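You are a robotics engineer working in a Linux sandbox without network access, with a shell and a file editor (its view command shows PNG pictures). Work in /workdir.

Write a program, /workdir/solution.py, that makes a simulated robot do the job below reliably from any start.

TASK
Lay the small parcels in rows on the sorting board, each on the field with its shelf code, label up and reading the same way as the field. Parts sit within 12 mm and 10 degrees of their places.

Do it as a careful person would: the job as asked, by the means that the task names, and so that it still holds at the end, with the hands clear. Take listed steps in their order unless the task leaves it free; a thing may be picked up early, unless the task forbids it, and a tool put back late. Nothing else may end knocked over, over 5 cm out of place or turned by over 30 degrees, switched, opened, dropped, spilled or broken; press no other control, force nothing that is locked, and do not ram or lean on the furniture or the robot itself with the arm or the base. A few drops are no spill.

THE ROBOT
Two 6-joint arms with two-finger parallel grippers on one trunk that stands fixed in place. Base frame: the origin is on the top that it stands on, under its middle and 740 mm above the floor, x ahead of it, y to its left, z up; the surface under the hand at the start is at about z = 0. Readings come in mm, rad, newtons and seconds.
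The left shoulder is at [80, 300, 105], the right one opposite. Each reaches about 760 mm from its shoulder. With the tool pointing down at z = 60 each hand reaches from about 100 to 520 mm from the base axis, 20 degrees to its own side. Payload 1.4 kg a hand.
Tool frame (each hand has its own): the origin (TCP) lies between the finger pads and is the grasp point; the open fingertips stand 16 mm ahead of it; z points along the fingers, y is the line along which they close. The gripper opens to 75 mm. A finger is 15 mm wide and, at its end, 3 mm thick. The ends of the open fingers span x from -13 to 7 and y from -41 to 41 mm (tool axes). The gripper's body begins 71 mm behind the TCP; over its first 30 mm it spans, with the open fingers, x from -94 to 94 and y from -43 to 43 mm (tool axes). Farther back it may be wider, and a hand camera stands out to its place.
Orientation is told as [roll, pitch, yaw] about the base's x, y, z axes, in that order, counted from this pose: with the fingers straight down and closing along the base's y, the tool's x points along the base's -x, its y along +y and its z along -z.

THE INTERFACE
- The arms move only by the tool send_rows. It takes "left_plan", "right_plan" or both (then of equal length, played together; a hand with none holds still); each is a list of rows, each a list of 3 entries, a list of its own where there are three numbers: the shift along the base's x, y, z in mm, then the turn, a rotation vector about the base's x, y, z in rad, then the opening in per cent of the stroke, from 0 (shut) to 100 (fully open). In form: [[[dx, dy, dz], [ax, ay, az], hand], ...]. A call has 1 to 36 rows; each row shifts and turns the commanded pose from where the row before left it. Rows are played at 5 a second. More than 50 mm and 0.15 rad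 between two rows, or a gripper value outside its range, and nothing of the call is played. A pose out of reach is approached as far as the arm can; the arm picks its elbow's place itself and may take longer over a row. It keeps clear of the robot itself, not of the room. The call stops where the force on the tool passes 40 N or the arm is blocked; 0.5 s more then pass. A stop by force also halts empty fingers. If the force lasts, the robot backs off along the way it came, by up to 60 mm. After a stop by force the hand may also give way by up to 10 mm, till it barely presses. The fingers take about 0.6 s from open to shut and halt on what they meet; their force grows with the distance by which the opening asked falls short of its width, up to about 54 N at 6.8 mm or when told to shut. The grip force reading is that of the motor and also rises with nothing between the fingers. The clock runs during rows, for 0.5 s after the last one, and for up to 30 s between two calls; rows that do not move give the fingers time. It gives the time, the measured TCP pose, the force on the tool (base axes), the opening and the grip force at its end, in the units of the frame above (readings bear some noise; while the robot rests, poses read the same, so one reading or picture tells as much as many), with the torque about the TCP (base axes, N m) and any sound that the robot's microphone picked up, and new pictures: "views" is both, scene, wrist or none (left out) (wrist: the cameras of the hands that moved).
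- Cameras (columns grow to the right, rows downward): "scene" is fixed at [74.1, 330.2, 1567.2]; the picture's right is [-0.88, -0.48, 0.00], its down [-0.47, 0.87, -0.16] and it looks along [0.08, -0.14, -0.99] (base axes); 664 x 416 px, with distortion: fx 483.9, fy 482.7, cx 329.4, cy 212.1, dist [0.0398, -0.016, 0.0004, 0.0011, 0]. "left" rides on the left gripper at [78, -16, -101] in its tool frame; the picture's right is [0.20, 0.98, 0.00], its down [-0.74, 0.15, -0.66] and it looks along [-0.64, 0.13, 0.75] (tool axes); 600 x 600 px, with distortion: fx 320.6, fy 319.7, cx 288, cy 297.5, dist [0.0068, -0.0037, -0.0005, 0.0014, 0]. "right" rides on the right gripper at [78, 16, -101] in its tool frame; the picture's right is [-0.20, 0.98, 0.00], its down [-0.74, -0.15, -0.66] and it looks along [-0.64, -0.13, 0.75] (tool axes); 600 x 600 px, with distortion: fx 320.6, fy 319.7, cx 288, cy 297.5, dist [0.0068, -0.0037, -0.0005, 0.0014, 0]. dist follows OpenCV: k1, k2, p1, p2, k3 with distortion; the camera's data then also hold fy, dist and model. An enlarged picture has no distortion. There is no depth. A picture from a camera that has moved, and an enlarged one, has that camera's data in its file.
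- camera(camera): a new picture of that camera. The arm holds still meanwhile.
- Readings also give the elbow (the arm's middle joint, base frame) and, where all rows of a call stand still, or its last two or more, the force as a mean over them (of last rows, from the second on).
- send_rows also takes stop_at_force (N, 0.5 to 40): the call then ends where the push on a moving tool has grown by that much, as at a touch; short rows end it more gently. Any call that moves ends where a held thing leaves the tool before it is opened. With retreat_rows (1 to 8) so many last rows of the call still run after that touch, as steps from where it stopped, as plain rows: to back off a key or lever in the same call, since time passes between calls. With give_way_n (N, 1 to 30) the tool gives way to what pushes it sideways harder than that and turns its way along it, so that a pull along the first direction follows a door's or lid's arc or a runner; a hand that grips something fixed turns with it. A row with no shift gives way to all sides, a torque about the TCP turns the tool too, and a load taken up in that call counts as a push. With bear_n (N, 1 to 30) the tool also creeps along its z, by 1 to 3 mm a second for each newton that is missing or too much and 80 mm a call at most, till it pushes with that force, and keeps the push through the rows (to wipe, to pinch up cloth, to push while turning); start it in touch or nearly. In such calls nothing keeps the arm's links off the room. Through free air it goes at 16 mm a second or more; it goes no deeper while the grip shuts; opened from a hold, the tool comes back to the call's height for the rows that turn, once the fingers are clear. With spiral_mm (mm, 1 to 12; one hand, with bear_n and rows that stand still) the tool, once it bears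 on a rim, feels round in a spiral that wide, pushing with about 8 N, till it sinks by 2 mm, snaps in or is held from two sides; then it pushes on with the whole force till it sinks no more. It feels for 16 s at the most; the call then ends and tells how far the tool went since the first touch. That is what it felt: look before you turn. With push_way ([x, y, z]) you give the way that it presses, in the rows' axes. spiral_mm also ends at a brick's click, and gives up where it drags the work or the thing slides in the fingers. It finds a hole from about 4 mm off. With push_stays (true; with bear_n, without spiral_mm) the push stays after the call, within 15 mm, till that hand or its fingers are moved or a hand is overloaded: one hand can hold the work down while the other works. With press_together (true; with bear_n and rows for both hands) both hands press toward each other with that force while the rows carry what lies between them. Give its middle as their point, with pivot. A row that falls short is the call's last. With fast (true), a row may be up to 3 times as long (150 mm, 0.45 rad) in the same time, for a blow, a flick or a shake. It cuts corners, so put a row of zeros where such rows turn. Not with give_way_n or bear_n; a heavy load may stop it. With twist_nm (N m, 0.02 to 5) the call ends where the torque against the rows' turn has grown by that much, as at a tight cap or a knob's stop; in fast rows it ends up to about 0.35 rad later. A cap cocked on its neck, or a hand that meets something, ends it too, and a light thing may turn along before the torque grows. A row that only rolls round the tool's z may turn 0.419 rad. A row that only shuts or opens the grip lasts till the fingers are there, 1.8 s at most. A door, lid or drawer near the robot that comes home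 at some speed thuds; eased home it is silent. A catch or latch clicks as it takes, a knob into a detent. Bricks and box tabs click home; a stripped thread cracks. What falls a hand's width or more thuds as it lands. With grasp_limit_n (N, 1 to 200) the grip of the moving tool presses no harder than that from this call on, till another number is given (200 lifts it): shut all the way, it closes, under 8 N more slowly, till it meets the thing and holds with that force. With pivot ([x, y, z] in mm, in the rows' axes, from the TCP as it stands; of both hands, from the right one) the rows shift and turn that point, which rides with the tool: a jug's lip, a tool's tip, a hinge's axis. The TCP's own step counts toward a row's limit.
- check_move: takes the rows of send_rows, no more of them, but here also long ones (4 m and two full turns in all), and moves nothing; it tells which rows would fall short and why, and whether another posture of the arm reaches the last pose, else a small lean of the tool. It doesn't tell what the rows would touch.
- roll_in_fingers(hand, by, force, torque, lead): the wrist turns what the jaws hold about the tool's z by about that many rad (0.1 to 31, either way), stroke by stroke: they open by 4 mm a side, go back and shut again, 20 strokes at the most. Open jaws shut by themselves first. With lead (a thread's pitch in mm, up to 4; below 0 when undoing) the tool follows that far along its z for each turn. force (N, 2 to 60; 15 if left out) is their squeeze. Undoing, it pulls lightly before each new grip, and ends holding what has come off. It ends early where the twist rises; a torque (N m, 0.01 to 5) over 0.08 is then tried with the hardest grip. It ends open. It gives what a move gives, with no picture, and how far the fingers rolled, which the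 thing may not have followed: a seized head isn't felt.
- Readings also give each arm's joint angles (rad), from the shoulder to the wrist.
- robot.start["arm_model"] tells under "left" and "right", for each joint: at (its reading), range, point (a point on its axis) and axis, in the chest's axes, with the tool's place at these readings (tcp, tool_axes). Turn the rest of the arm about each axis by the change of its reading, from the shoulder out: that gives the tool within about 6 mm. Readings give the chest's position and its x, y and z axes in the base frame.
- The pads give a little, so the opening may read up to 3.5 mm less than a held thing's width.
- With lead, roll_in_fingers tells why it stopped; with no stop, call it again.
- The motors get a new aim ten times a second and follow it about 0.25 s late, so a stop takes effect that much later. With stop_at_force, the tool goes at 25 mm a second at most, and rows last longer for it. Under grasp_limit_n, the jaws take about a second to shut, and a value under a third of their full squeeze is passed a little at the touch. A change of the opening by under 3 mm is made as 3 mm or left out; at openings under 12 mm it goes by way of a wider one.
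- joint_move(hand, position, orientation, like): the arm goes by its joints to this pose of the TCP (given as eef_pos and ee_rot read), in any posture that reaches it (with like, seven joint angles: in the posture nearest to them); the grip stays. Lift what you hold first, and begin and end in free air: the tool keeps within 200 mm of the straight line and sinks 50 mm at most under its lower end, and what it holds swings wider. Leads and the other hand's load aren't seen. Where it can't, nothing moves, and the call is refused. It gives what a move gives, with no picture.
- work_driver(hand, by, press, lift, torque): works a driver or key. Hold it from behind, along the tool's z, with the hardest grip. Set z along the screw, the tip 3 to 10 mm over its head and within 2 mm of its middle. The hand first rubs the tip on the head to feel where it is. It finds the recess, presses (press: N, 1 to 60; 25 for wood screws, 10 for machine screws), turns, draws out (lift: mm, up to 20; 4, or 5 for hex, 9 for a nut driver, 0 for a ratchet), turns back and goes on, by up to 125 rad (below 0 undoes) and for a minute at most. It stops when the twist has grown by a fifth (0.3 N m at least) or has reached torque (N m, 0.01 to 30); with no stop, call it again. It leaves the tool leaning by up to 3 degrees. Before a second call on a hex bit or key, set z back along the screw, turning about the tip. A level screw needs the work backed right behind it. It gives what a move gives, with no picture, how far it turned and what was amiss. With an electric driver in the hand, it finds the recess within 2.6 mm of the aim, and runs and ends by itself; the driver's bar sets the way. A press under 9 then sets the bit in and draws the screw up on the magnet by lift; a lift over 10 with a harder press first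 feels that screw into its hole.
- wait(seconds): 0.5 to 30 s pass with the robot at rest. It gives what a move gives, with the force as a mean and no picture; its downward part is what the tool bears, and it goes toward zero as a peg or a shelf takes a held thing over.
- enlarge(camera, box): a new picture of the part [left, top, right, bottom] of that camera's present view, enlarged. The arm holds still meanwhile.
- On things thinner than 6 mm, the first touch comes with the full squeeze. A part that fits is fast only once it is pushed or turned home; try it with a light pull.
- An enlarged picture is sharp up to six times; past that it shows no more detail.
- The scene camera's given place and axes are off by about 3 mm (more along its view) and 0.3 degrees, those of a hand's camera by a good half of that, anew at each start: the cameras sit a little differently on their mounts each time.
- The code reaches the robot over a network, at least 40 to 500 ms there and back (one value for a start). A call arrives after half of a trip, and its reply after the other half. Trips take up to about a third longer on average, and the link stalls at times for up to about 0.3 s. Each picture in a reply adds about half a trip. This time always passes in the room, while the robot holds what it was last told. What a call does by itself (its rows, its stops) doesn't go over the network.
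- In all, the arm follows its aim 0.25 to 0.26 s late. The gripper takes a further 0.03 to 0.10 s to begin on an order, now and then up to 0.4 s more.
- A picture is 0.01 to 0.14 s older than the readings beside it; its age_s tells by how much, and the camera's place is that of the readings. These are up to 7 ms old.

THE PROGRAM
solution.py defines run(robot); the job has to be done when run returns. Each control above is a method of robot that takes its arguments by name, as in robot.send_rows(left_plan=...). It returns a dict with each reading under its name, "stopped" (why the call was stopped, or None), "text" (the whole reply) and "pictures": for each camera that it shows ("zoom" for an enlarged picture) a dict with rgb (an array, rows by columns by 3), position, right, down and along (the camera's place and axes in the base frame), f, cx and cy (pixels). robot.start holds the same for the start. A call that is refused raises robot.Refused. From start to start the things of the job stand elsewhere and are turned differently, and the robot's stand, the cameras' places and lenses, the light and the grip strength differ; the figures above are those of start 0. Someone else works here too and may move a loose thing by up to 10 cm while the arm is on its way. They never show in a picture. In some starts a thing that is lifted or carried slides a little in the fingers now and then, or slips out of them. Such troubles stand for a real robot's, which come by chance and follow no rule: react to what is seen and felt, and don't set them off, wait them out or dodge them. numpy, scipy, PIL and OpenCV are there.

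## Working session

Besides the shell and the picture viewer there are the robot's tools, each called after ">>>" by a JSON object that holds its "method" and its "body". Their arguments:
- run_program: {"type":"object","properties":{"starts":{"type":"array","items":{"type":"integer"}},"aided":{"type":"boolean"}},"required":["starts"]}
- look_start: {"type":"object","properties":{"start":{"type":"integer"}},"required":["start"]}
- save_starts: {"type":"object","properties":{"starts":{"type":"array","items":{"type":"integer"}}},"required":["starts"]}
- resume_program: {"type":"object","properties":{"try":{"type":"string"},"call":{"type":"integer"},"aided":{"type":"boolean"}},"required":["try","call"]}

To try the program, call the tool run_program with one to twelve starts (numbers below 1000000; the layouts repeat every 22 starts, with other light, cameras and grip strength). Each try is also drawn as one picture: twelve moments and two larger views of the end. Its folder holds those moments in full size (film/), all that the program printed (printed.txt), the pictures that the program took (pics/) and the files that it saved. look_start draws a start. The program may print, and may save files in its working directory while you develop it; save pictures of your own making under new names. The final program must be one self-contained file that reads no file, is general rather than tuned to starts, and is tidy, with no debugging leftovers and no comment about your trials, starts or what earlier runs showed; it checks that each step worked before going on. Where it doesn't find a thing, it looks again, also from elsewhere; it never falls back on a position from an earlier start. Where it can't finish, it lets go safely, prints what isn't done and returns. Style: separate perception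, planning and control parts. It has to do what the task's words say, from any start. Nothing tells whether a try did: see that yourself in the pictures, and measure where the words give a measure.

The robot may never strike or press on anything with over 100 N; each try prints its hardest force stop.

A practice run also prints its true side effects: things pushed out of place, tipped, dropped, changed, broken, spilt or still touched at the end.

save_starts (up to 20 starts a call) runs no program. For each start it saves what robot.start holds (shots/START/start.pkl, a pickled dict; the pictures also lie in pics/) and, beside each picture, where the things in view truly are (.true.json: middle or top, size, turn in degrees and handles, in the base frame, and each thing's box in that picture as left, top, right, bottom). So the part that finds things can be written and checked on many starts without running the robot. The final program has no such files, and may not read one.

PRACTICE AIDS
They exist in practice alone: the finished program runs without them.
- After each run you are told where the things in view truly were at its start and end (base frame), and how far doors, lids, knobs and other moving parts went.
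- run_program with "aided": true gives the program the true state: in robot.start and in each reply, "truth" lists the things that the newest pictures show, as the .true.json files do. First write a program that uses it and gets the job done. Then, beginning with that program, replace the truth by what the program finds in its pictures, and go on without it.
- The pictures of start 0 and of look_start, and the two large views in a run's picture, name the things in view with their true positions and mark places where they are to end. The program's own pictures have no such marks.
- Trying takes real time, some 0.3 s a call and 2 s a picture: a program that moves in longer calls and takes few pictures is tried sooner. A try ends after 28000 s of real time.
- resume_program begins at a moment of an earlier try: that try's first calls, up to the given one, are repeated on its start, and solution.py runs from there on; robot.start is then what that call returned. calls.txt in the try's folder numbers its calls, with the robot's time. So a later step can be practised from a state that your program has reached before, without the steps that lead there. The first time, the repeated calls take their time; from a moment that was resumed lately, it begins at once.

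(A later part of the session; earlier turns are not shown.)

```bash
cd /workdir; cat src/35_outlines.py src/40_scene.py
```

```text
# ======================================================================================
# Perception: outlines of parcels that show no label
# ======================================================================================

EDGE_RADIUS = 4.0


@dataclass(eq=False)
class Outline:
    """A view's evidence for things: +1 where something covers the ground, -1 where it is bare."""
    view: View
    evidence: np.ndarray

    @classmethod
    def of(cls, view, usable, ground, scale=0.5):
        matrix = np.diag([scale, scale, 1.0]) @ view.matrix
        matrix[:2, 2] += (scale - 1) / 2
        rgb = cv2.resize(view.rgb, None, fx=scale, fy=scale, interpolation=cv2.INTER_AREA)
        usable = cv2.resize(usable, rgb.shape[1::-1], interpolation=cv2.INTER_NEAREST)
        small = View(rgb, view.pose, matrix, usable)
        pixels = np.stack(np.meshgrid(np.arange(rgb.shape[1]), np.arange(rgb.shape[0])), -1)
        points = small.on_plane(pixels, BOARD_TOP / 2)
        known = (MAP_SHEET.sample(ground.known.astype(np.float32), points) > 0.99) & (usable > 0)
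        if known.sum() < 500:
            return cls(small, np.zeros(known.shape, np.float32))
        on_board = MAP_SHEET.sample(ground.height, points) > BOARD_TOP / 2
        expected, colour = MAP_SHEET.sample(ground.colour, points), log_colour(blur(rgb, 0.7))
        source = np.dstack([hue(expected), np.ones(known.shape)])
        bare, inputs, outputs = known, source[known][::7], hue(colour)[known][::7]
        mixing = np.vstack([np.eye(2), np.median(outputs - inputs[:, :2], 0)])
        for width in (0.2, 0.1, 0.07, 0.07):
            trust = 1 / (1 + (np.linalg.norm(outputs - inputs @ mixing, axis=1) / width) ** 4)
            weighted = inputs * trust[:, None]
            anchor = 0.002 * trust.sum() * np.diag([1.0, 1.0, 0.0])
            mixing = np.linalg.solve(weighted.T @ inputs + anchor, weighted.T @ outputs + anchor[:, :2])
        tint = (source @ mixing).astype(np.float32)
        green = np.maximum(tint[..., 0] - np.percentile(tint[..., 0][known], 3), 0)
        off_green = cls._beyond(hue(colour)[..., 0], tint[..., 0]) / (0.07 + 0.35 * green)
        off_hue = np.hypot(off_green, cls._beyond(hue(colour)[..., 1], tint[..., 1]) / (0.1 + 0.15 * green))
        bare = known & (off_hue < 0.7)
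        light = expected.mean(-1) + masked_blur(colour.mean(-1) - expected.mean(-1), bare, 25)
        off_light = cls._beyond(colour.mean(-1), light.astype(np.float32))
        strange = np.maximum(off_hue, np.where(off_light > 0, off_light / 0.22, -off_light / np.where(on_board, 0.3, 1.2)))
        sure = np.where(on_board, 0.6, np.clip(green / 0.25, 0.2, 1.0))
        evidence = np.clip(2 * (strange - 1), -1, 1)
        return cls(small, (np.where(evidence < 0, evidence * sure, evidence) * known).astype(np.float32))

    @staticmethod
    def _beyond(value, expected):
        return value - np.clip(value, cv2.erode(expected, disc(1)), cv2.dilate(expected, disc(1)))

    def less(self, boxes, margin=2.0):
        return Outline(self.view, self.evidence * self.view.without(boxes, margin))

    def contour(self, box):
        """The outline in the picture of a box with rounded edges, or None if it isn't ahead."""
        corners = box.corners(-EDGE_RADIUS)
        depth = apply(inverse(self.view.pose), corners)[:, 2]
        if depth.min() < 25:
            return None
        angles = np.arange(8) * np.pi / 4
        ring = np.stack([np.cos(angles), np.sin(angles)], 1) * EDGE_RADIUS * self.view.matrix[0, 0]
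        pixels = (self.view.project(corners)[:, None] + ring / depth[:, None, None]).reshape(-1, 2)
        return cv2.convexHull(pixels.astype(np.float32))[:, 0]

    def scorer(self, near):
        """A function that sums the evidence, in square mm at the distance of a point, within a box's outline."""
        sums = np.cumsum(blur(self.evidence, 0.8), 1)
        steps = ((np.arange(24) + 0.5) / 24).astype(np.float32)[None, :, None]
        pitch = apply(inverse(self.view.pose), near)[2] / self.view.matrix[0, 0]

        def score(box):
            contour = self.contour(box)
            if contour is None:
                return 0.0
            sides = np.roll(contour, -1, 0) - contour
            where = contour[:, None] + steps * sides[:, None]
            along = cv2.remap(sums, where[..., 0] - 0.5, where[..., 1], cv2.INTER_LINEAR, borderMode=cv2.BORDER_REPLICATE)
            return float(along.mean(1) @ sides[:, 1] * pitch ** 2)

        return score

    def fit(self, guess, spread, ground):
        """The box resting near the guess that fits best, its size known to the spread."""
        score, floor = self.scorer(guess.pose[:3, 3]), ground.board.floor_at(guess.pose)

        def box_of(values):
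            size = np.maximum(values[3:], 20.0)
            return Box(level(values[0], values[1], floor + size[2], values[2] / 60), size)

        def cost(values):
            return 20 * np.sum(((values[3:] - guess.size) / spread) ** 2) - score(box_of(values))

        best = np.r_[guess.pose[:2, 3], 60 * yaw_of(guess.pose), guess.size]
        for step in (8.0, 3.0):
            simplex = best + np.vstack([np.zeros(6), step * np.eye(6)])
            best = minimize(cost, best, method="Nelder-Mead",
                            options=dict(initial_simplex=simplex, xatol=0.2, fatol=1.0, maxfev=500)).x
        return box_of(best)

    def support(self, box):
        """The mean evidence within a box's outline, and the share of it for which there is any."""
        whole, known, evidence = (Outline(self.view, image.astype(np.float32)).scorer(box.pose[:3, 3])(box)
                                  for image in (np.ones_like(self.evidence), self.evidence != 0, self.evidence))
        return evidence / max(whole, 1.0), known / max(whole, 1.0)

    def boxes(self, ground):
        """Boxes for the parcel-sized things that the evidence shows on the table, the clearest first."""
        boxes, rest = [], self
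        pitch = self.view.eye[2] / self.view.matrix[0, 0]
        for _ in range(14):
            heat = blur(rest.evidence, 16 / pitch)
            if heat.max() < 0.2:
                break
            peak = np.unravel_index(heat.argmax(), heat.shape)[::-1]
            middle = self.view.on_plane(peak, 35.0)
            guesses = [Box(level(*middle[:2], 50, yaw) @ shift(y=along), np.array([42.0, 98.0, 50.0]))
                       for yaw in np.arange(12) * np.pi / 12 for along in (-24, -12, 0, 12, 24)]
            box = rest.fit(max(guesses, key=rest.scorer(middle)), (12, 20, 4), ground)
            if box.size[0] > box.size[1]:
                box = Box(box.pose @ turn("z", np.pi / 2), box.size[[1, 0, 2]])
            if rest.support(box)[0] > 0.25 and 26 < box.size[0] < 70 and 40 < box.size[1] < 135 and box.pose[0, 3] > 0:
                boxes.append(box)
                rest = rest.less([box], 4.0)
            blank = np.ones(heat.shape, np.uint8)
            cv2.circle(blank, tuple(map(int, peak)), int(25 / pitch), 0, -1)
            rest = Outline(rest.view, rest.evidence * blank)
        return boxes


# ======================================================================================
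# Perception: the scene
# ======================================================================================

USUAL_HEIGHT, TALLEST = 42.0, 56.0
# How far a label may be from where it is expected: across, along, up, and about these three axes.
FROM_AFAR = (8, 8, 0.05, 0.001, 0.001, 0.1)
FROM_NEAR = (8, 8, 10, 0.1, 0.1, 0.1)
IN_HAND = (1.5, 10, 8, 0.2, 0.03, 0.02)
LABEL_SCALES = (4, 2.5, 1.5)
PRINT_SHARE, LEAST_READING = 0.075, 20.0


def rim_points(size):
    """Points round a box at half its height and at its foot, in its frame."""
    across, along = np.linspace(-0.5, 0.5, 3), np.linspace(-0.5, 0.5, 6)
    return np.array(list(itertools.product(across, along, (-0.5, -0.95)))) * size


def spacing(box, other):
    """How far apart two boxes are when seen from above."""
    a, b = (Box(level(*box.pose[:2, 3], 50, yaw_of(box.pose)), np.r_[box.size[:2], 100]) for box in (box, other))
    return min(p.distance(apply(q.pose, rim_points(q.size) * (1, 1, 0.5))).min() for p, q in ((a, b), (b, a)))


@dataclass(eq=False)
class Parcel:
    """A parcel. The frame of its box is that of the label, if one shows on top."""
    box: Box
    label: Pattern = None
    readings: list = field(default_factory=list)
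    eye: np.ndarray = None      # Where the label was seen from, for as long as its height is a guess.
    sized: bool = False         # The label's size and the parcel's height have been measured.
    perched: bool = False       # It may lie on something or lean on it.
    printed: bool = False       # There is print on top, though no label was made out.
    faced: bool = False         # It is known that a label which doesn't show on top isn't toward -x either.
    suspected: bool = False     # Only an outline seen from afar speaks for it.
    code: str = None
    failures: int = 0

    @property
    def bulk(self):
        """The room that it may take up."""
        ceiling = 2 * TALLEST if self.perched else TALLEST if self.eye is not None else 0.0
        extra = max(ceiling - self.box.size[2], 0.0)
        return Box(self.box.pose @ shift(z=extra), self.box.size + (0, 0, extra))

    @property
    def label_size(self):
        return np.array(self.label.shade.shape[::-1]) * self.label.pitch - 4

    def slid(self, pose, rise):
        """The pose, moved up along the line on which the label was seen."""
        sight = self.eye - pose[:3, 3]
        return shift(*sight * rise / sight[2]) @ pose

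    def read(self, view, usable, codes):
        """Adds a reading of the label if all of it shows."""
        rgb, seen = view.sample(Sheet.covering(self.box.pose, *(self.label_size - 2), READ_PITCH).points(), usable=usable)
        if seen.all():
            self.readings.append(read_label(rgb, codes))

    def find_label(self, view, usable, spread):
        """The best fit of the label near where it is expected."""
        starts = [self.box.pose]
        if self.perched and self.eye is not None and spread is FROM_NEAR:
            tilts = [np.eye(4)] + [turn(axis, angle) for axis in "xy" for angle in (-0.45, 0.45)]
            starts += [self.slid(self.box.pose, rise) @ tilt for rise in (18, 42) for tilt in tilts]
        fit = self.label.fit(view, usable, self.box.pose, spread, LABEL_SCALES)
        for start in starts:
            if fit.agreement < 0.8:
                other = self.label.fit(view, usable, self.label.search(view, usable, start, 30), spread, LABEL_SCALES)
                fit = max(fit, other, key=lambda option: option.agreement ** 2 * option.area)
        return fit

    def triangulate(self, pose, eye):
        """Corrects the label's scale, and the pose found with it, by the two lines of sight."""
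        apart = (self.box.pose[:3, 3] - self.eye) - (pose[:3, 3] - eye)
        scale = float(np.clip((eye - self.eye) @ apart / (apart @ apart), 0.8, 1.25))
        self.label = replace(self.label, pitch=self.label.pitch * scale)
        self.box.size[:2] *= scale
        return shift(*(scale - 1) * (pose[:3, 3] - eye)) @ pose


class Scene:
    """What is known of the board and the parcels, in the frame in which the scene camera sees them."""

    def __init__(self, board):
        self.board, self.ground, self.overview = board, None, None
        self.parcels, self.lost, self.refuted = [], [], []
        self.fixtures = TRUNK + FOOTINGS + [board.rail]

    @property
    def missing(self):
        """How many more fields there are than parcels, suspected ones included."""
        return len(self.board.fields) - len(self.parcels)

    def doubts(self, pose):
        """How often a close look has shown nothing at this place."""
        return sum(gap(pose, other)[0] < 12 for other in self.refuted)

    def drop_suspects(self):
        """Keeps only the parcels that are certain, and gives how many are then missing."""
        self.parcels = [parcel for parcel in self.parcels if not parcel.suspected]
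        return self.missing

    def others(self, parcel):
        return [other.box for other in self.parcels if other is not parcel]

    def lose(self, parcel):
        """Takes a parcel off the table's list, but remembers its label."""
        self.parcels.remove(parcel)
        if parcel.sized and parcel.label is not None:
            self.lost.append(parcel)

    def regain(self, parcel):
        self.lost = [other for other in self.lost if other is not parcel]
        self.parcels.append(parcel)

    def touches(self, parcel):
        return min(spacing(parcel.box, other) for other in self.others(parcel) + [self.board.rail]) < 2

    def visible(self, view, parcel):
        """The view's usable mask, less what may stand before a parcel."""
        distance = np.linalg.norm(parcel.box.pose[:2, 3] - view.eye[:2])
        top = parcel.box.corners()[:, 2].max()
        return view.without([box for box in self.others(parcel) + self.fixtures if box.pose[2, 3] > top - 3
                             and np.linalg.norm(box.pose[:2, 3] - view.eye[:2]) < distance and spacing(box, parcel.box) > 0], 0)

    def follow(self, view, parcel, near):
        """Finds a labelled parcel again. Gives True, False if it has gone, or None if the view can't tell."""
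        fit = parcel.find_label(view, self.visible(view, parcel), FROM_NEAR if near else FROM_AFAR)
        share = fit.area / parcel.label.area
        if share < 0.5 or fit.agreement < 0.68:
            return False if share > 0.8 and (fit.agreement < 0.5 or not near) else None
        pose = fit.pose
        if near and parcel.eye is not None and (parcel.sized or np.linalg.norm(view.eye - parcel.eye) > 60):
            pose = pose if parcel.sized else parcel.triangulate(pose, view.eye)
            parcel.eye = None
        flat = tilt_of(pose) < 0.07
        parcel.box.pose = level(*pose[:3, 3], yaw_of(pose)) if flat else pose
        if near and parcel.eye is None:
            if not parcel.sized or (flat and not self.touches(parcel)):
                parcel.box.size[2] = np.clip(pose[2, 3] - self.board.floor_at(pose), 20, TALLEST + 4)
            parcel.sized, parcel.perched = True, False
        return True

    def recognise(self, view, pose, size, scores):
        """The lost parcel whose label this is, put where it shows, or None."""
        for parcel in self.lost:
            alike = np.abs(size / parcel.label_size - 1).min() < 0.06
            if alike and scores.get(parcel.code, 0) > max(scores.values()) - 3:
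                parcel.eye = view.eye.copy()
                parcel.box.pose = parcel.slid(pose, self.board.floor_at(pose) + parcel.box.size[2] - pose[2, 3])
                return parcel
        return None

    def is_known(self, view, pose):
        """Whether the line of sight to a label meets the top of a parcel whose label is known."""
        pixel = view.project(pose[:3, 3])
        return any(np.all(np.abs(apply(inverse(box.pose), view.on_plane(pixel, box.pose[2, 3]))[:2]) < box.size[:2] / 2)
                   for box in (parcel.box for parcel in self.parcels if parcel.label is not None))

    def adopt_labels(self, view, sheet):
        """Makes parcels of the new labels that show on the sheet; they replace parcels without one at their place."""
        for pose, size in find_labels(view, sheet):
            sight = view.eye - pose[:3, 3]
            if np.hypot(*sight[:2]) > 1.2 * sight[2] or self.is_known(view, pose) or self.doubts(pose) > 1:
                continue
            pose, scores = label_scores(view, pose, size, list(self.board.fields))
            if max(scores.values()) < LEAST_READING:
                continue
            under = [parcel for parcel in self.parcels if parcel.label is None and parcel.box.distance(pose[:3, 3]) < 12]
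            if (found := self.recognise(view, pose, size, scores)) is None:
                shade, seen = view.sample(Sheet.covering(pose, *(size + 4), 0.75).points(), view.shade)
                box = Box(pose, np.r_[size / LABEL_SHARE, pose[2, 3] - self.board.floor_at(pose)])
                sized = any(parcel.sized and abs(parcel.box.pose[2, 3] - pose[2, 3]) < 1 for parcel in under)
                found = Parcel(box, Pattern(shade, seen, 0.75), [scores], None if sized else view.eye.copy(), sized)
            self.parcels = [parcel for parcel in self.parcels if parcel not in under]
            self.regain(found)

    def outline(self, view):
        return Outline.of(view, view.without(self.fixtures, 4), self.ground)

    def survey(self, view):
        """Takes in a view of the whole table from above."""
        self.overview, blanks = view, [parcel for parcel in self.parcels if parcel.label is None]
        self.parcels = [parcel for parcel in self.parcels if parcel.label is not None]
        gone = [parcel for parcel in self.parcels if self.follow(view, parcel, False) is False]
        for parcel in gone:
            self.lose(parcel)
        stayed = list(self.parcels)
        self.adopt_labels(view, replace(SURVEY_SHEET, pose=shift(z=USUAL_HEIGHT) @ SURVEY_SHEET.pose))
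        new = [parcel for parcel in self.parcels if parcel not in stayed]
        for parcel in gone:
            covers = [other for other in self.parcels if other.sized and spacing(parcel.box, other.box) < 0]
            if covers and parcel not in new and self.missing > 0:
                self.regain(parcel)
        if self.ground is None:
            self.ground = Ground(view, self.board, self.others(None) + TRUNK + FOOTINGS)
        if self.missing > 0:
            for box in self.outline(view).less([parcel.bulk for parcel in self.parcels], 5).boxes(self.ground):
                before = [parcel.failures for parcel in blanks if gap(parcel.box.pose, box.pose)[0] < 30]
                if self.doubts(box.pose) < 2:
                    self.parcels.append(Parcel(box, suspected=True, failures=max(before + [self.doubts(box.pose)])))
        for parcel in new:
            parcel.perched = self.touches(parcel)
        self.assign()

    def search(self, view, spot):
        """Takes in a hand camera's view of the table round a spot."""
        self.adopt_labels(view, Sheet.covering(spot, 300, 300, 0.75))
        boxes = self.outline(view).less([parcel.bulk for parcel in self.parcels], 8).boxes(self.ground)
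        self.parcels += [Parcel(box, suspected=True) for box in boxes if gap(box.pose, spot)[0] < 120 and not self.doubts(box.pose)]
        self.assign()

    def examine(self, view, parcel):
        """Looks closely for a parcel. Gives the parcel that is there now, if any."""
        if parcel.label is not None:
            seen = self.follow(view, parcel, True)
            if seen and len(parcel.readings) < 3:
                parcel.read(view, self.visible(view, parcel), list(self.board.fields))
        else:
            known = list(self.parcels)
            self.adopt_labels(view, Sheet.covering(parcel.box.pose, 200, 220, 0.75))
            if parcel not in self.parcels:
                return min((other for other in self.parcels if other not in known), key=lambda other: gap(other.box.pose, parcel.box.pose)[0])
            seen = self.trace(view, parcel)
        if seen is False:
            self.refuted.append(parcel.box.pose)
            self.lose(parcel)
        return parcel if seen else None

    def trace(self, view, parcel):
        """Fits a parcel to its outline. Gives True, False if it isn't there, or None if the view can't tell."""
        outline = self.outline(view).less(self.others(parcel), 3)
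        box = outline.fit(parcel.box, (2, 3, 1.5), self.ground)
        support, shown = outline.support(box)
        if shown < 0.3 or support < 0.35 * shown:
            return False if shown > 0.5 and support < 0.15 * shown else None
        share = print_share(view, self.visible(view, parcel), box.pose, 0.55 * box.size[:2])
        parcel.box, parcel.suspected, parcel.printed = box, False, share is not None and share > PRINT_SHARE
        return True

    def find_face(self, view, parcel):
        """Tells from the long side of a parcel that shows which way its label faces, and turns its frame that way."""
        box = parcel.box
        if apply(inverse(box.pose), view.eye)[0] < 0:
            box.pose = box.pose @ turn("z", np.pi)
        face = box.pose @ shift(x=box.size[0] / 2, z=-box.size[2] / 2) @ turn("y", np.pi / 2)
        before = [other for other in self.others(parcel) + self.fixtures if apply(inverse(face), other.corners())[:, 2].max() > 10]
        share = print_share(view, view.without(before, 0), face, (0.6 * box.size[2], 0.7 * box.size[1]))
        parcel.faced = True
        if share is not None and share < PRINT_SHARE:
            box.pose = box.pose @ turn("z", np.pi)

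    def assign(self):
        """Gives each label the code that makes all of them read best together. Once all are found, suspects go."""
        codes = list(self.board.fields)
        labelled = [parcel for parcel in self.parcels if parcel.label is not None]
        scores = [[sum(reading[code] for reading in parcel.readings) for code in codes] for parcel in labelled]
        for parcel in labelled:
            parcel.code = None
        if labelled:
            for row, column in zip(*linear_sum_assignment(scores, maximize=True)):
                labelled[row].code = codes[column]
        if sum(not parcel.suspected for parcel in self.parcels) >= len(codes):
            self.drop_suspects()

    def place_of(self, parcel):
        return self.board.fields[parcel.code] @ shift(z=parcel.box.size[2])

    def is_placed(self, parcel, distance=7.0, angle=0.1):
        if parcel.code is None or parcel.eye is not None:
            return False
        step = difference(parcel.box.pose, self.place_of(parcel))
        return np.linalg.norm(step[:2]) < distance and np.linalg.norm(step[3:]) < angle and abs(step[2]) < 9
```

```bash
cd /workdir; cat src/50_planning.py src/60_control.py
```

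```text
# ======================================================================================
# Planning
# ======================================================================================

PICK_PLAYS, PLACE_PLAY = (10.0, 8.0, 6.0, 4.5, 3.0), 5.0
TIP_RETREAT = 50.0
LOOK_HEIGHT = 115.0
MOVE_COST, AWKWARD = 4.0, 6.0
MOST_FAILURES = 5
MIDDLE = np.array([290.0, 0.0])
# Sideways leans of a grasp, for the edge of the reach; the parcel follows the fingers as they shut.
LEANS = np.array([0.0, 0.12, -0.12, 0.24, -0.24, 0.35, -0.35])


@dataclass(eq=False)
class Move:
    """One arm takes a parcel by a grasp, given in the parcel's frame, and lets go of it at a pose."""
    side: str
    grasp: np.ndarray
    goal: np.ndarray
    purpose: str
    cost: float


def aim_for(parcel):
    return "place" if parcel.label is not None else "clear" if parcel.printed else "tip"


def grip_depth(box, purpose):
    """How far below a parcel's top the fingers end."""
    return np.clip(box.size[2] - (17 if purpose == "tip" else 9), 15, 29)


def grasps_for(box, purpose):
    """Tool poses in a parcel's frame, closing across its width, with the cost of each."""
    poses, costs = [], []
    for heading, pitch, along, shallow in itertools.product(
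            (90, -90), (0, 10, 20, 30, 40, -10, -20), (0, -15, 15, -32, 32), (False, True)):
        depth = 15.0 if shallow else grip_depth(box, purpose)
        poses.append(turn("z", np.radians(heading)) @ shift(x=along, z=TIP - depth) @ turn("y", -np.radians(pitch)) @ DOWN)
        costs.append((pitch / 20) ** 2 + abs(along) / 12 + AWKWARD * (shallow + (abs(along) > 20)))
    return np.array(poses), np.array(costs)


def tipped(box, spot):
    """The pose in which a parcel is held over one edge, about to lie down on a spot with its x up."""
    width, _, height = box.size
    angle = np.clip(np.arctan2(width, height) + 0.28, 1.05, 1.35)
    finger_room = (PLACE_PLAY + 4) * np.sin(angle) - (height - grip_depth(box, "tip")) * np.cos(angle)
    return spot @ shift(x=height / 2, z=max(finger_room + 2, 0)) @ turn("y", -angle) @ shift(x=width / 2, z=height)


def landed(box, board):
    """The box of a parcel that was let go over one edge, once it has lain down."""
    spot = level(*apply(box.pose, (-box.size[0] / 2, 0, -box.size[2]))[:2], 0, np.arctan2(-box.pose[0, 1], box.pose[1, 1]))
    spot = spot @ shift(x=-box.size[2] / 2)
    return Box(spot @ shift(z=board.floor_at(spot) + box.size[0]), box.size[::-1].copy())


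def retreat_from(tipping):
    """The level shift that draws the lower finger from under a tipped parcel."""
    return shift(*TIP_RETREAT * tipping[:2, 2] / np.linalg.norm(tipping[:2, 2]))


def clearances(poses, points, obstacles):
    """For each pose, how far the points that ride on it stay from the obstacles, up to 20 mm."""
    room = np.full(len(poses), 20.0)
    spread = np.linalg.norm(points, axis=1).max()
    for box in obstacles:
        near = box.distance(poses[:, :3, 3]) < spread + 20
        if near.any():
            room[near] = np.minimum(room[near], box.distance(apply_each(poses[near], points)).min(1))
    return room


class Planner:
    """Chooses arms, grasps, resting places and ways."""

    def __init__(self, scene, calibrations):
        self.scene, self.calibrations = scene, calibrations
        self.failed = {side: [] for side in SIDES}      # Tool poses at which something didn't work out.

    def obstacles(self, parcel):
        return [other.bulk for other in self.scene.parcels if other is not parcel] + self.scene.fixtures

    def room(self, side, tools):
        return joint_room(side, self.calibrations[side].joints(tools))

    def stance_costs(self, side, tools, opening, obstacles):
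        """How awkward these tool poses are for an arm; infinite where it can't go."""
        room = np.minimum(self.room(side, tools) - 0.05, self.room(side, shift(z=20) @ tools))
        points = hand_points(side, min(opening, STROKE))
        lowest = (tools[:, 2, :3] @ points.T).min(1) + tools[:, 2, 3]
        able = (room > 0) & (lowest > 2)
        clear = clearances(tools[able], points, obstacles)
        costs = np.full(len(tools), np.inf)
        costs[able] = np.where(clear > -2, 1.5 * np.exp(-room[able] / 0.1) + 3 * np.exp(-clear / 4), np.inf)
        for pose in self.failed[side]:
            alike = (tools[:, :3, :3] * pose[:3, :3]).sum((1, 2)) > 2.9
            costs[alike & (np.linalg.norm((tools - pose)[:, :3, 3], axis=1) < 30)] += AWKWARD
        return costs

    def hold_costs(self, poses, grasps, opening, obstacles):
        """Costs of holding a parcel at each pose (rows) with each arm and grasp (columns)."""
        tools = (poses[:, None] @ grasps).reshape(-1, 4, 4)
        return np.hstack([self.stance_costs(side, tools, opening, obstacles).reshape(len(poses), len(grasps)) for side in SIDES])

    def free_spots(self, size, obstacles):
        """Poses on the ground where a box of this size can lie flat and free, with the cost of each."""
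        scene, points = self.scene, rim_points(size + (10, 10, 0)) + (0, 0, size[2])
        spots = np.array([level(x, y, 0, yaw) for x in range(135, 450, 35) for y in range(-385, 386, 35)
                          for yaw in np.arange(8) * np.pi / 4])
        foot = apply_each(spots, points * (1, 1, 0))
        on_board = scene.board.plate.distance(foot + (0, 0, 1)) < 0
        inside = Box(scene.ground.table.pose, scene.ground.table.size - (80, 80, 0)).distance(foot - (0, 0, 1)) < 0
        spots[on_board.all(1), 2, 3] = BOARD_TOP
        spots = spots[inside.all(1) & (on_board.all(1) | ~on_board.any(1))]
        clear = clearances(spots, points, obstacles)
        costs = 2 * np.exp(-clear / 10) + np.linalg.norm(spots[:, :2, 3] - MIDDLE, axis=1) / 150
        return spots[clear > 8], costs[clear > 8]

    def goals(self, parcel, obstacles, purpose):
        """Poses at which to let go of a parcel for this purpose, with the cost of each."""
        box = parcel.box
        if purpose == "place":
            offsets = np.array([0.0, -2.5, 2.5])
            poses = np.array([self.scene.place_of(parcel) @ shift(x=offset) for offset in offsets])
            free = clearances(poses, rim_points(box.size), obstacles) > 3
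            return poses[free], np.abs(offsets[free]) / 2.5
        if purpose == "tip":
            spots, costs = self.free_spots(box.size[::-1] + (30, 10, 0), obstacles)
            poses = tipped(box, spots)
        else:
            spots, costs = self.free_spots(box.size, obstacles + [Box(shift(z=50) @ self.scene.board.plate.pose,
                                                                     self.scene.board.plate.size + (0, 0, 50))])
            poses = spots @ shift(z=box.size[2])
        return poses, costs

    def first_grasps(self, box, purpose, obstacles):
        """The grasps worth weighing, the cost of each as such, and for each arm and grasp its best lean and the cost of that."""
        grasps, costs = grasps_for(box, purpose)
        leans = np.array([shift(z=20 * abs(lean) - 12) @ turn("y", lean) @ shift(z=12) for lean in LEANS])
        leaning = self.hold_costs(box.pose @ leans, grasps, box.size[0] + 2 * PLACE_PLAY, obstacles) + 30 * np.abs(LEANS)[:, None]
        kept = costs < AWKWARD
        kept[np.argsort(costs + leaning.reshape(-1, len(grasps)).min(0))[:6]] = True
        leaning = leaning[:, np.tile(kept, 2)]
        return grasps[kept], costs[kept], leans[leaning.argmin(0)], leaning.min(0)

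    def move_for(self, parcel, purpose, rests, arm):
        """The first move of the best way to place, tip or clear away a parcel with up to so many rests, or None."""
        box, obstacles = parcel.box, self.obstacles(parcel)
        grasps, grasp_costs, leans, lean_costs = self.first_grasps(box, purpose, obstacles)
        goals, goal_costs = self.goals(parcel, obstacles, purpose)
        if not len(goals) or np.isinf(lean_costs).all():
            return None
        wide, narrow = box.size[0] + 2 * PICK_PLAYS[0], box.size[0] + 2 * PLACE_PLAY
        taking = np.tile(grasp_costs, 2) + MOVE_COST
        ending = self.hold_costs(goals, grasps, narrow, obstacles) + goal_costs[:, None]
        if purpose == "tip":
            ending += self.hold_costs(np.array([retreat_from(goal) @ goal for goal in goals]), grasps, narrow, obstacles)
        first = taking + lean_costs + np.repeat([0.4 * (side != arm) for side in SIDES], len(grasps))
        options = [(first + ending, goals, purpose)]
        if rests and options[0][0].min() > 2.3 * MOVE_COST:
            spots, spot_costs = self.free_spots(box.size, obstacles)
            spots = spots @ shift(z=box.size[2])
            resting, onward = self.hold_costs(spots, grasps, wide, obstacles), ending.min(0)
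            for _ in range(rests if len(spots) else 0):
                by_spot = resting + ((resting + taking + onward).min(1) + spot_costs)[:, None]
                options.append((first + by_spot, spots, "rest"))
                onward = by_spot.min(0)
        costs, poses, purpose = min(options, key=lambda option: option[0].min())
        row, column = np.unravel_index(costs.argmin(), costs.shape)
        if np.isinf(costs[row, column]):
            return None
        return Move(SIDES[column // len(grasps)], leans[column] @ grasps[column % len(grasps)], poses[row], purpose, costs[row, column])

    def next_move(self, parcels, arm):
        """Which parcel to move now, why, and how. Those that need room to rest or turn go while the middle is free."""
        def urgency(parcel):
            if parcel.box.corners()[:, 2].max() > parcel.box.size[2] + BOARD_TOP + 7:
                return parcel.failures - 2, 0, 0.0
            if parcel.label is None:
                return parcel.failures - 1, 0, 0.0
            x, y = self.scene.place_of(parcel)[:2, 3]
            move = self.move_for(parcel, "place", 0, arm)
            if move is None or move.cost > 2.3 * MOVE_COST:
                return parcel.failures, 2, -abs(y) - x
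            return parcel.failures, 1 if abs(y) > 150 else 3, 500 * (move.side != arm) - x

        for parcel in sorted(parcels, key=urgency):
            if move := self.move_for(parcel, aim_for(parcel), 2, arm):
                return parcel, aim_for(parcel), move
        return None

    def clearing_move(self, stuck, arm):
        """A move that takes a parcel away which lies on the field of one that is stuck, or close beside that."""
        places = [Box(self.scene.place_of(parcel), parcel.box.size) for parcel in stuck if parcel.code is not None]
        for near, margin in ((places, 8), ([parcel.box for parcel in stuck], 25)):
            for parcel in self.scene.parcels:
                in_the_way = any(spacing(parcel.box, box) < margin for box in near if box is not parcel.box)
                if in_the_way and parcel.failures < MOST_FAILURES and (move := self.move_for(parcel, "clear", 1, arm)):
                    return parcel, "clear", move
        return None

    def opening_for(self, parcel, move):
        """The opening with which the fingers pass best between a parcel and its neighbours."""
        tool, width, obstacles = (parcel.box.pose @ move.grasp)[None], parcel.box.size[0], self.obstacles(parcel)

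        def room(play):
            points = hand_points(move.side, width + 2 * play)
            return min(play, clearances(tool, points, obstacles)[0] + 1, apply(tool[0], points)[:, 2].min() + 3)

        return min(width + 2 * max(PICK_PLAYS, key=room), STROKE)

    def search_spots(self):
        """Places spread over the part of the table that the arms reach, first those hidden from the scene camera."""
        def shown(spot):
            return min(self.scene.overview.sample(Sheet.covering(spot, 160, 160, 10).points())[1].mean(), 0.9)

        spots = [level(x, y, USUAL_HEIGHT, 0) for y in range(-660, 661, 165) for x in (120, 265, 410)]
        return sorted((spot for spot in spots if self.scene.ground.table.distance(spot[:3, 3] * (1, 1, 0)) < 30
                       and min(box.distance(spot[:3, 3]) for box in TRUNK + FOOTINGS) > 20), key=shown)

    def viewpoint(self, parcel, sides, sideways):
        """One of these arms, the first if it will do, and a tool pose to see a parcel's top or long side from."""
        box, obstacles, best = parcel.box, self.obstacles(parcel), (np.inf, None, None)
        for side, heading, back in itertools.product(sides, np.arange(16) * np.pi / 8, (0, 40, 80, 130)):
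            tool = level(*box.pose[:2, 3], LOOK_HEIGHT, yaw_of(box.pose) + heading) @ shift(x=-back) @ DOWN
            tool = self.reachable(side, tool)
            cost = self.stance_costs(side, shift(z=-20) @ tool[None], STROKE, obstacles)[0] + 2.0 * (side != sides[0])
            cost += 4 * tilt_of(tool @ DOWN) + abs(back - (80 if sideways else 0)) / 60
            if sideways:
                eye = apply(tool, (78, 0, -101))
                face = apply(box.pose, (np.sign(-np.cos(heading)) * box.size[0] / 2, 0, -0.6 * box.size[2]))
                hidden = clearances(np.eye(4)[None], np.linspace(face, eye, 20)[1:], obstacles)[0]
                cost += 6 * np.sin(heading) ** 2 + 4 * np.exp(-max(hidden, -5) / 6)
            else:
                cost += 1.5 * np.cos(heading) ** 2
            best = min(best, (cost, side, tool), key=lambda option: option[0])
        return best[1:]

    def bearing_poses(self, side):
        """Tool poses from which an arm's camera sees the board, whose print can't be mistaken as the checks can."""
        spots = [pose[:2, 3] - MOUNTS[side][:2] for pose in self.scene.board.fields.values()]
        spots = sorted((spot for spot in spots if np.linalg.norm(spot) > 230), key=lambda spot: abs(np.linalg.norm(spot) - 290))
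        middle = self.scene.board.plate.pose[:2, 3] - MOUNTS[side][:2]
        for spot in spots[:3]:
            swing = np.arctan2(*spot[::-1])
            roll = np.clip(wrap(np.arctan2(*(middle - spot)[::-1]) - swing), -1.4, 1.4)
            yield self.reachable(side, level(*(MOUNTS[side][:2] + spot), LOOK_HEIGHT + 15, swing + roll) @ DOWN)

    def reachable(self, side, tool):
        """The pose, with the fingers leaned from the shoulder or toward it as little as it takes to get there."""
        x, y = tool[:2, 3] - MOUNTS[side][:2]
        axis, leans = np.array([y, -x, 0.0]) / np.hypot(x, y), 0.035 * np.array(sorted(range(-10, 20), key=abs))
        options = np.tile(tool, (len(leans), 1, 1))
        options[:, :3, :3] = Rotation.from_rotvec(leans[:, None] * axis).as_matrix() @ tool[:3, :3]
        return options[np.argmax(np.minimum(self.room(side, options), 0.04))]

    def climb(self, side, tool, load):
        """Poses from the given one straight up till hand and load are above all parcels."""
        points = np.vstack([hand_points(side, STROKE), load.corners() if load else np.empty((0, 3))])
        tallest = max([TALLEST] + [parcel.bulk.corners()[:, 2].max() for parcel in self.scene.parcels])
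        height, poses = tallest + (22 if load else 42), [tool]
        while (lack := height - apply(poses[-1], points)[:, 2].min()) > 1:
            poses.append(self.reachable(side, shift(z=poses[-1][2, 3] - tool[2, 3] + min(lack, 20)) @ tool))
        return poses

    def route(self, side, start, goal, load=None):
        """Poses that lead up from the start and round, over the table, to above the goal."""
        calibration = self.calibrations[side]
        up, end = self.climb(side, start, load), self.climb(side, goal, load)[-1]
        first, last = calibration.joints(up[-1]), calibration.joints(end)
        front = max(start[0, 3], goal[0, 3], self.scene.ground.table.corners()[:, 0].max() - 110)
        sweep = []
        for joints in np.linspace(first, last, int(np.abs(last - first).max() / 0.11) + 2)[1:-1]:
            tool = calibration.true(forward(side, joints))
            crowding = 20 - clearances(tool[None], hand_points(side, STROKE), TRUNK)[0]
            tool[0, 3] = min(tool[0, 3] + crowding, front if load else np.inf)
            sweep.append(self.climb(side, self.reachable(side, tool), load)[-1])
        return up[1:] + sweep + [end]


# ======================================================================================
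# Control
# ======================================================================================

GRIP_FORCE = 30.0
TOUCH_FORCE = 18.0


class Setback(Exception):
    """A step didn't work out, or the table isn't as it was last seen."""


class Link:
    """The robot and its latest readings."""

    def __init__(self, robot):
        self.robot, self.reply = robot, robot.start

    def send(self, plans, **options):
        """Plays rows for one hand or both; gives the reason if they were stopped."""
        length = max(map(len, plans.values()))
        plans = {side: rows + [[[0, 0, 0], [0, 0, 0], rows[-1][2]]] * (length - len(rows)) for side, rows in plans.items()}
        for first in range(0, length, 36):
            try:
                self.reply = self.robot.send_rows(
                    **{f"{side}_plan": rows[first:first + 36] for side, rows in plans.items()}, **options)
            except self.robot.Refused as refusal:
                return f"refused: {refusal}"
            if reason := self.reply["stopped"] or next((key for key in self.reply if "out of reach" in key), None):
                return reason
        return None

    def picture(self, camera):
        return self.robot.camera(camera=camera)["pictures"][camera]

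    def overhead(self, hidden):
        """A sharp view of the whole table, joined from enlarged pictures of the scene camera."""
        overview = View.of(self.picture("scene"))
        tiles = [View.of(self.robot.enlarge(camera="scene", box=box)["pictures"]["zoom"])
                 for box in tile_boxes(overview, cloth_points(overview), SURVEY_SHEET.pitch)]
        view = overhead_view(overview, tiles, SURVEY_SHEET)
        view.usable = view.without(hidden, 0)
        return view


class Arm:
    """Moves one tool to true poses. Each move starts from the measured pose, so errors don't add up."""

    def __init__(self, link, side):
        self.link, self.side, self.calibration = link, side, Calibration(side)
        self.opening = STROKE

    @property
    def read(self):
        pose = shift(*self.link.reply[f"{self.side}_eef_pos"])
        pose[:3, :3] = Rotation.from_euler("xyz", self.link.reply[f"{self.side}_ee_rot"]).as_matrix()
        return pose @ DOWN

    @property
    def tool(self):
        return self.calibration.true(self.read)

    @property
    def joints(self):
        return joints_for(self.side, self.read)

    @property
    def width(self):
        return self.link.reply[f"{self.side}_gripper_width"]

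    def rows(self, reads, stride):
        """Rows that pass through these poses of the motors and then stand still."""
        grip, rows = float(100 * self.opening / STROKE), []
        reads = [attainable(self.side, pose) for pose in reads]
        for start, goal in zip([self.read] + reads, reads):
            step = difference(start, goal)
            count = int(max(np.linalg.norm(step[:3]) / stride, np.linalg.norm(step[3:]) / 0.14)) + 1
            rows += [[(step[:3] / count).tolist(), (step[3:] / count).tolist(), grip]] * count
        return rows + [[[0, 0, 0], [0, 0, 0], grip]]

    def follow(self, poses, stride, **options):
        """Goes through true poses; gives the reason if that was stopped."""
        return self.link.send({self.side: self.rows([self.calibration.read(pose) for pose in poses], stride)}, **options)

    def go(self, poses, stride=48.0, slack=35.0):
        """Goes through true poses in free air, and makes sure that it got there."""
        stopped = self.follow(poses, stride)
        if stopped or gap(self.tool, poses[-1])[0] > slack:
            if not stopped:
                self.ease_off(poses[-1])
            raise Setback(f"the {self.side} arm didn't get through" + (f" ({stopped})" if stopped else ""))

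    def feel_to(self, poses):
        """Goes slowly through true poses where it may meet something. Gives by how much it falls short."""
        stopped = self.follow(poses, 6.0, stop_at_force=TOUCH_FORCE)
        if 3.5 < gap(self.tool, poses[-1])[0] < 12:
            stopped = self.follow(poses[-1:], 6.0, stop_at_force=TOUCH_FORCE)
        short = gap(self.tool, poses[-1])[0]
        if short > 12 and not stopped:
            self.ease_off(poses[-1])
        return short

    def ease_off(self, aim):
        """Takes back the part of a move that something below has kept the soft arm from making."""
        if self.tool[2, 3] > aim[2, 3] + 8:
            self.follow([moved(self.tool, difference(aim, self.tool))], 21.0)

    def swing_rows(self, joints):
        """Rows that turn all joints evenly to these angles."""
        count = int(np.abs(joints - self.joints).max() / 0.09) + 2
        return self.rows([forward(self.side, q) for q in np.linspace(self.joints, joints, count)[1:]], 48.0)

    def grip(self, opening):
        self.opening = float(np.clip(opening, 0.0, STROKE))
        return self.link.send({self.side: self.rows([], 1.0)}, grasp_limit_n=GRIP_FORCE)
```

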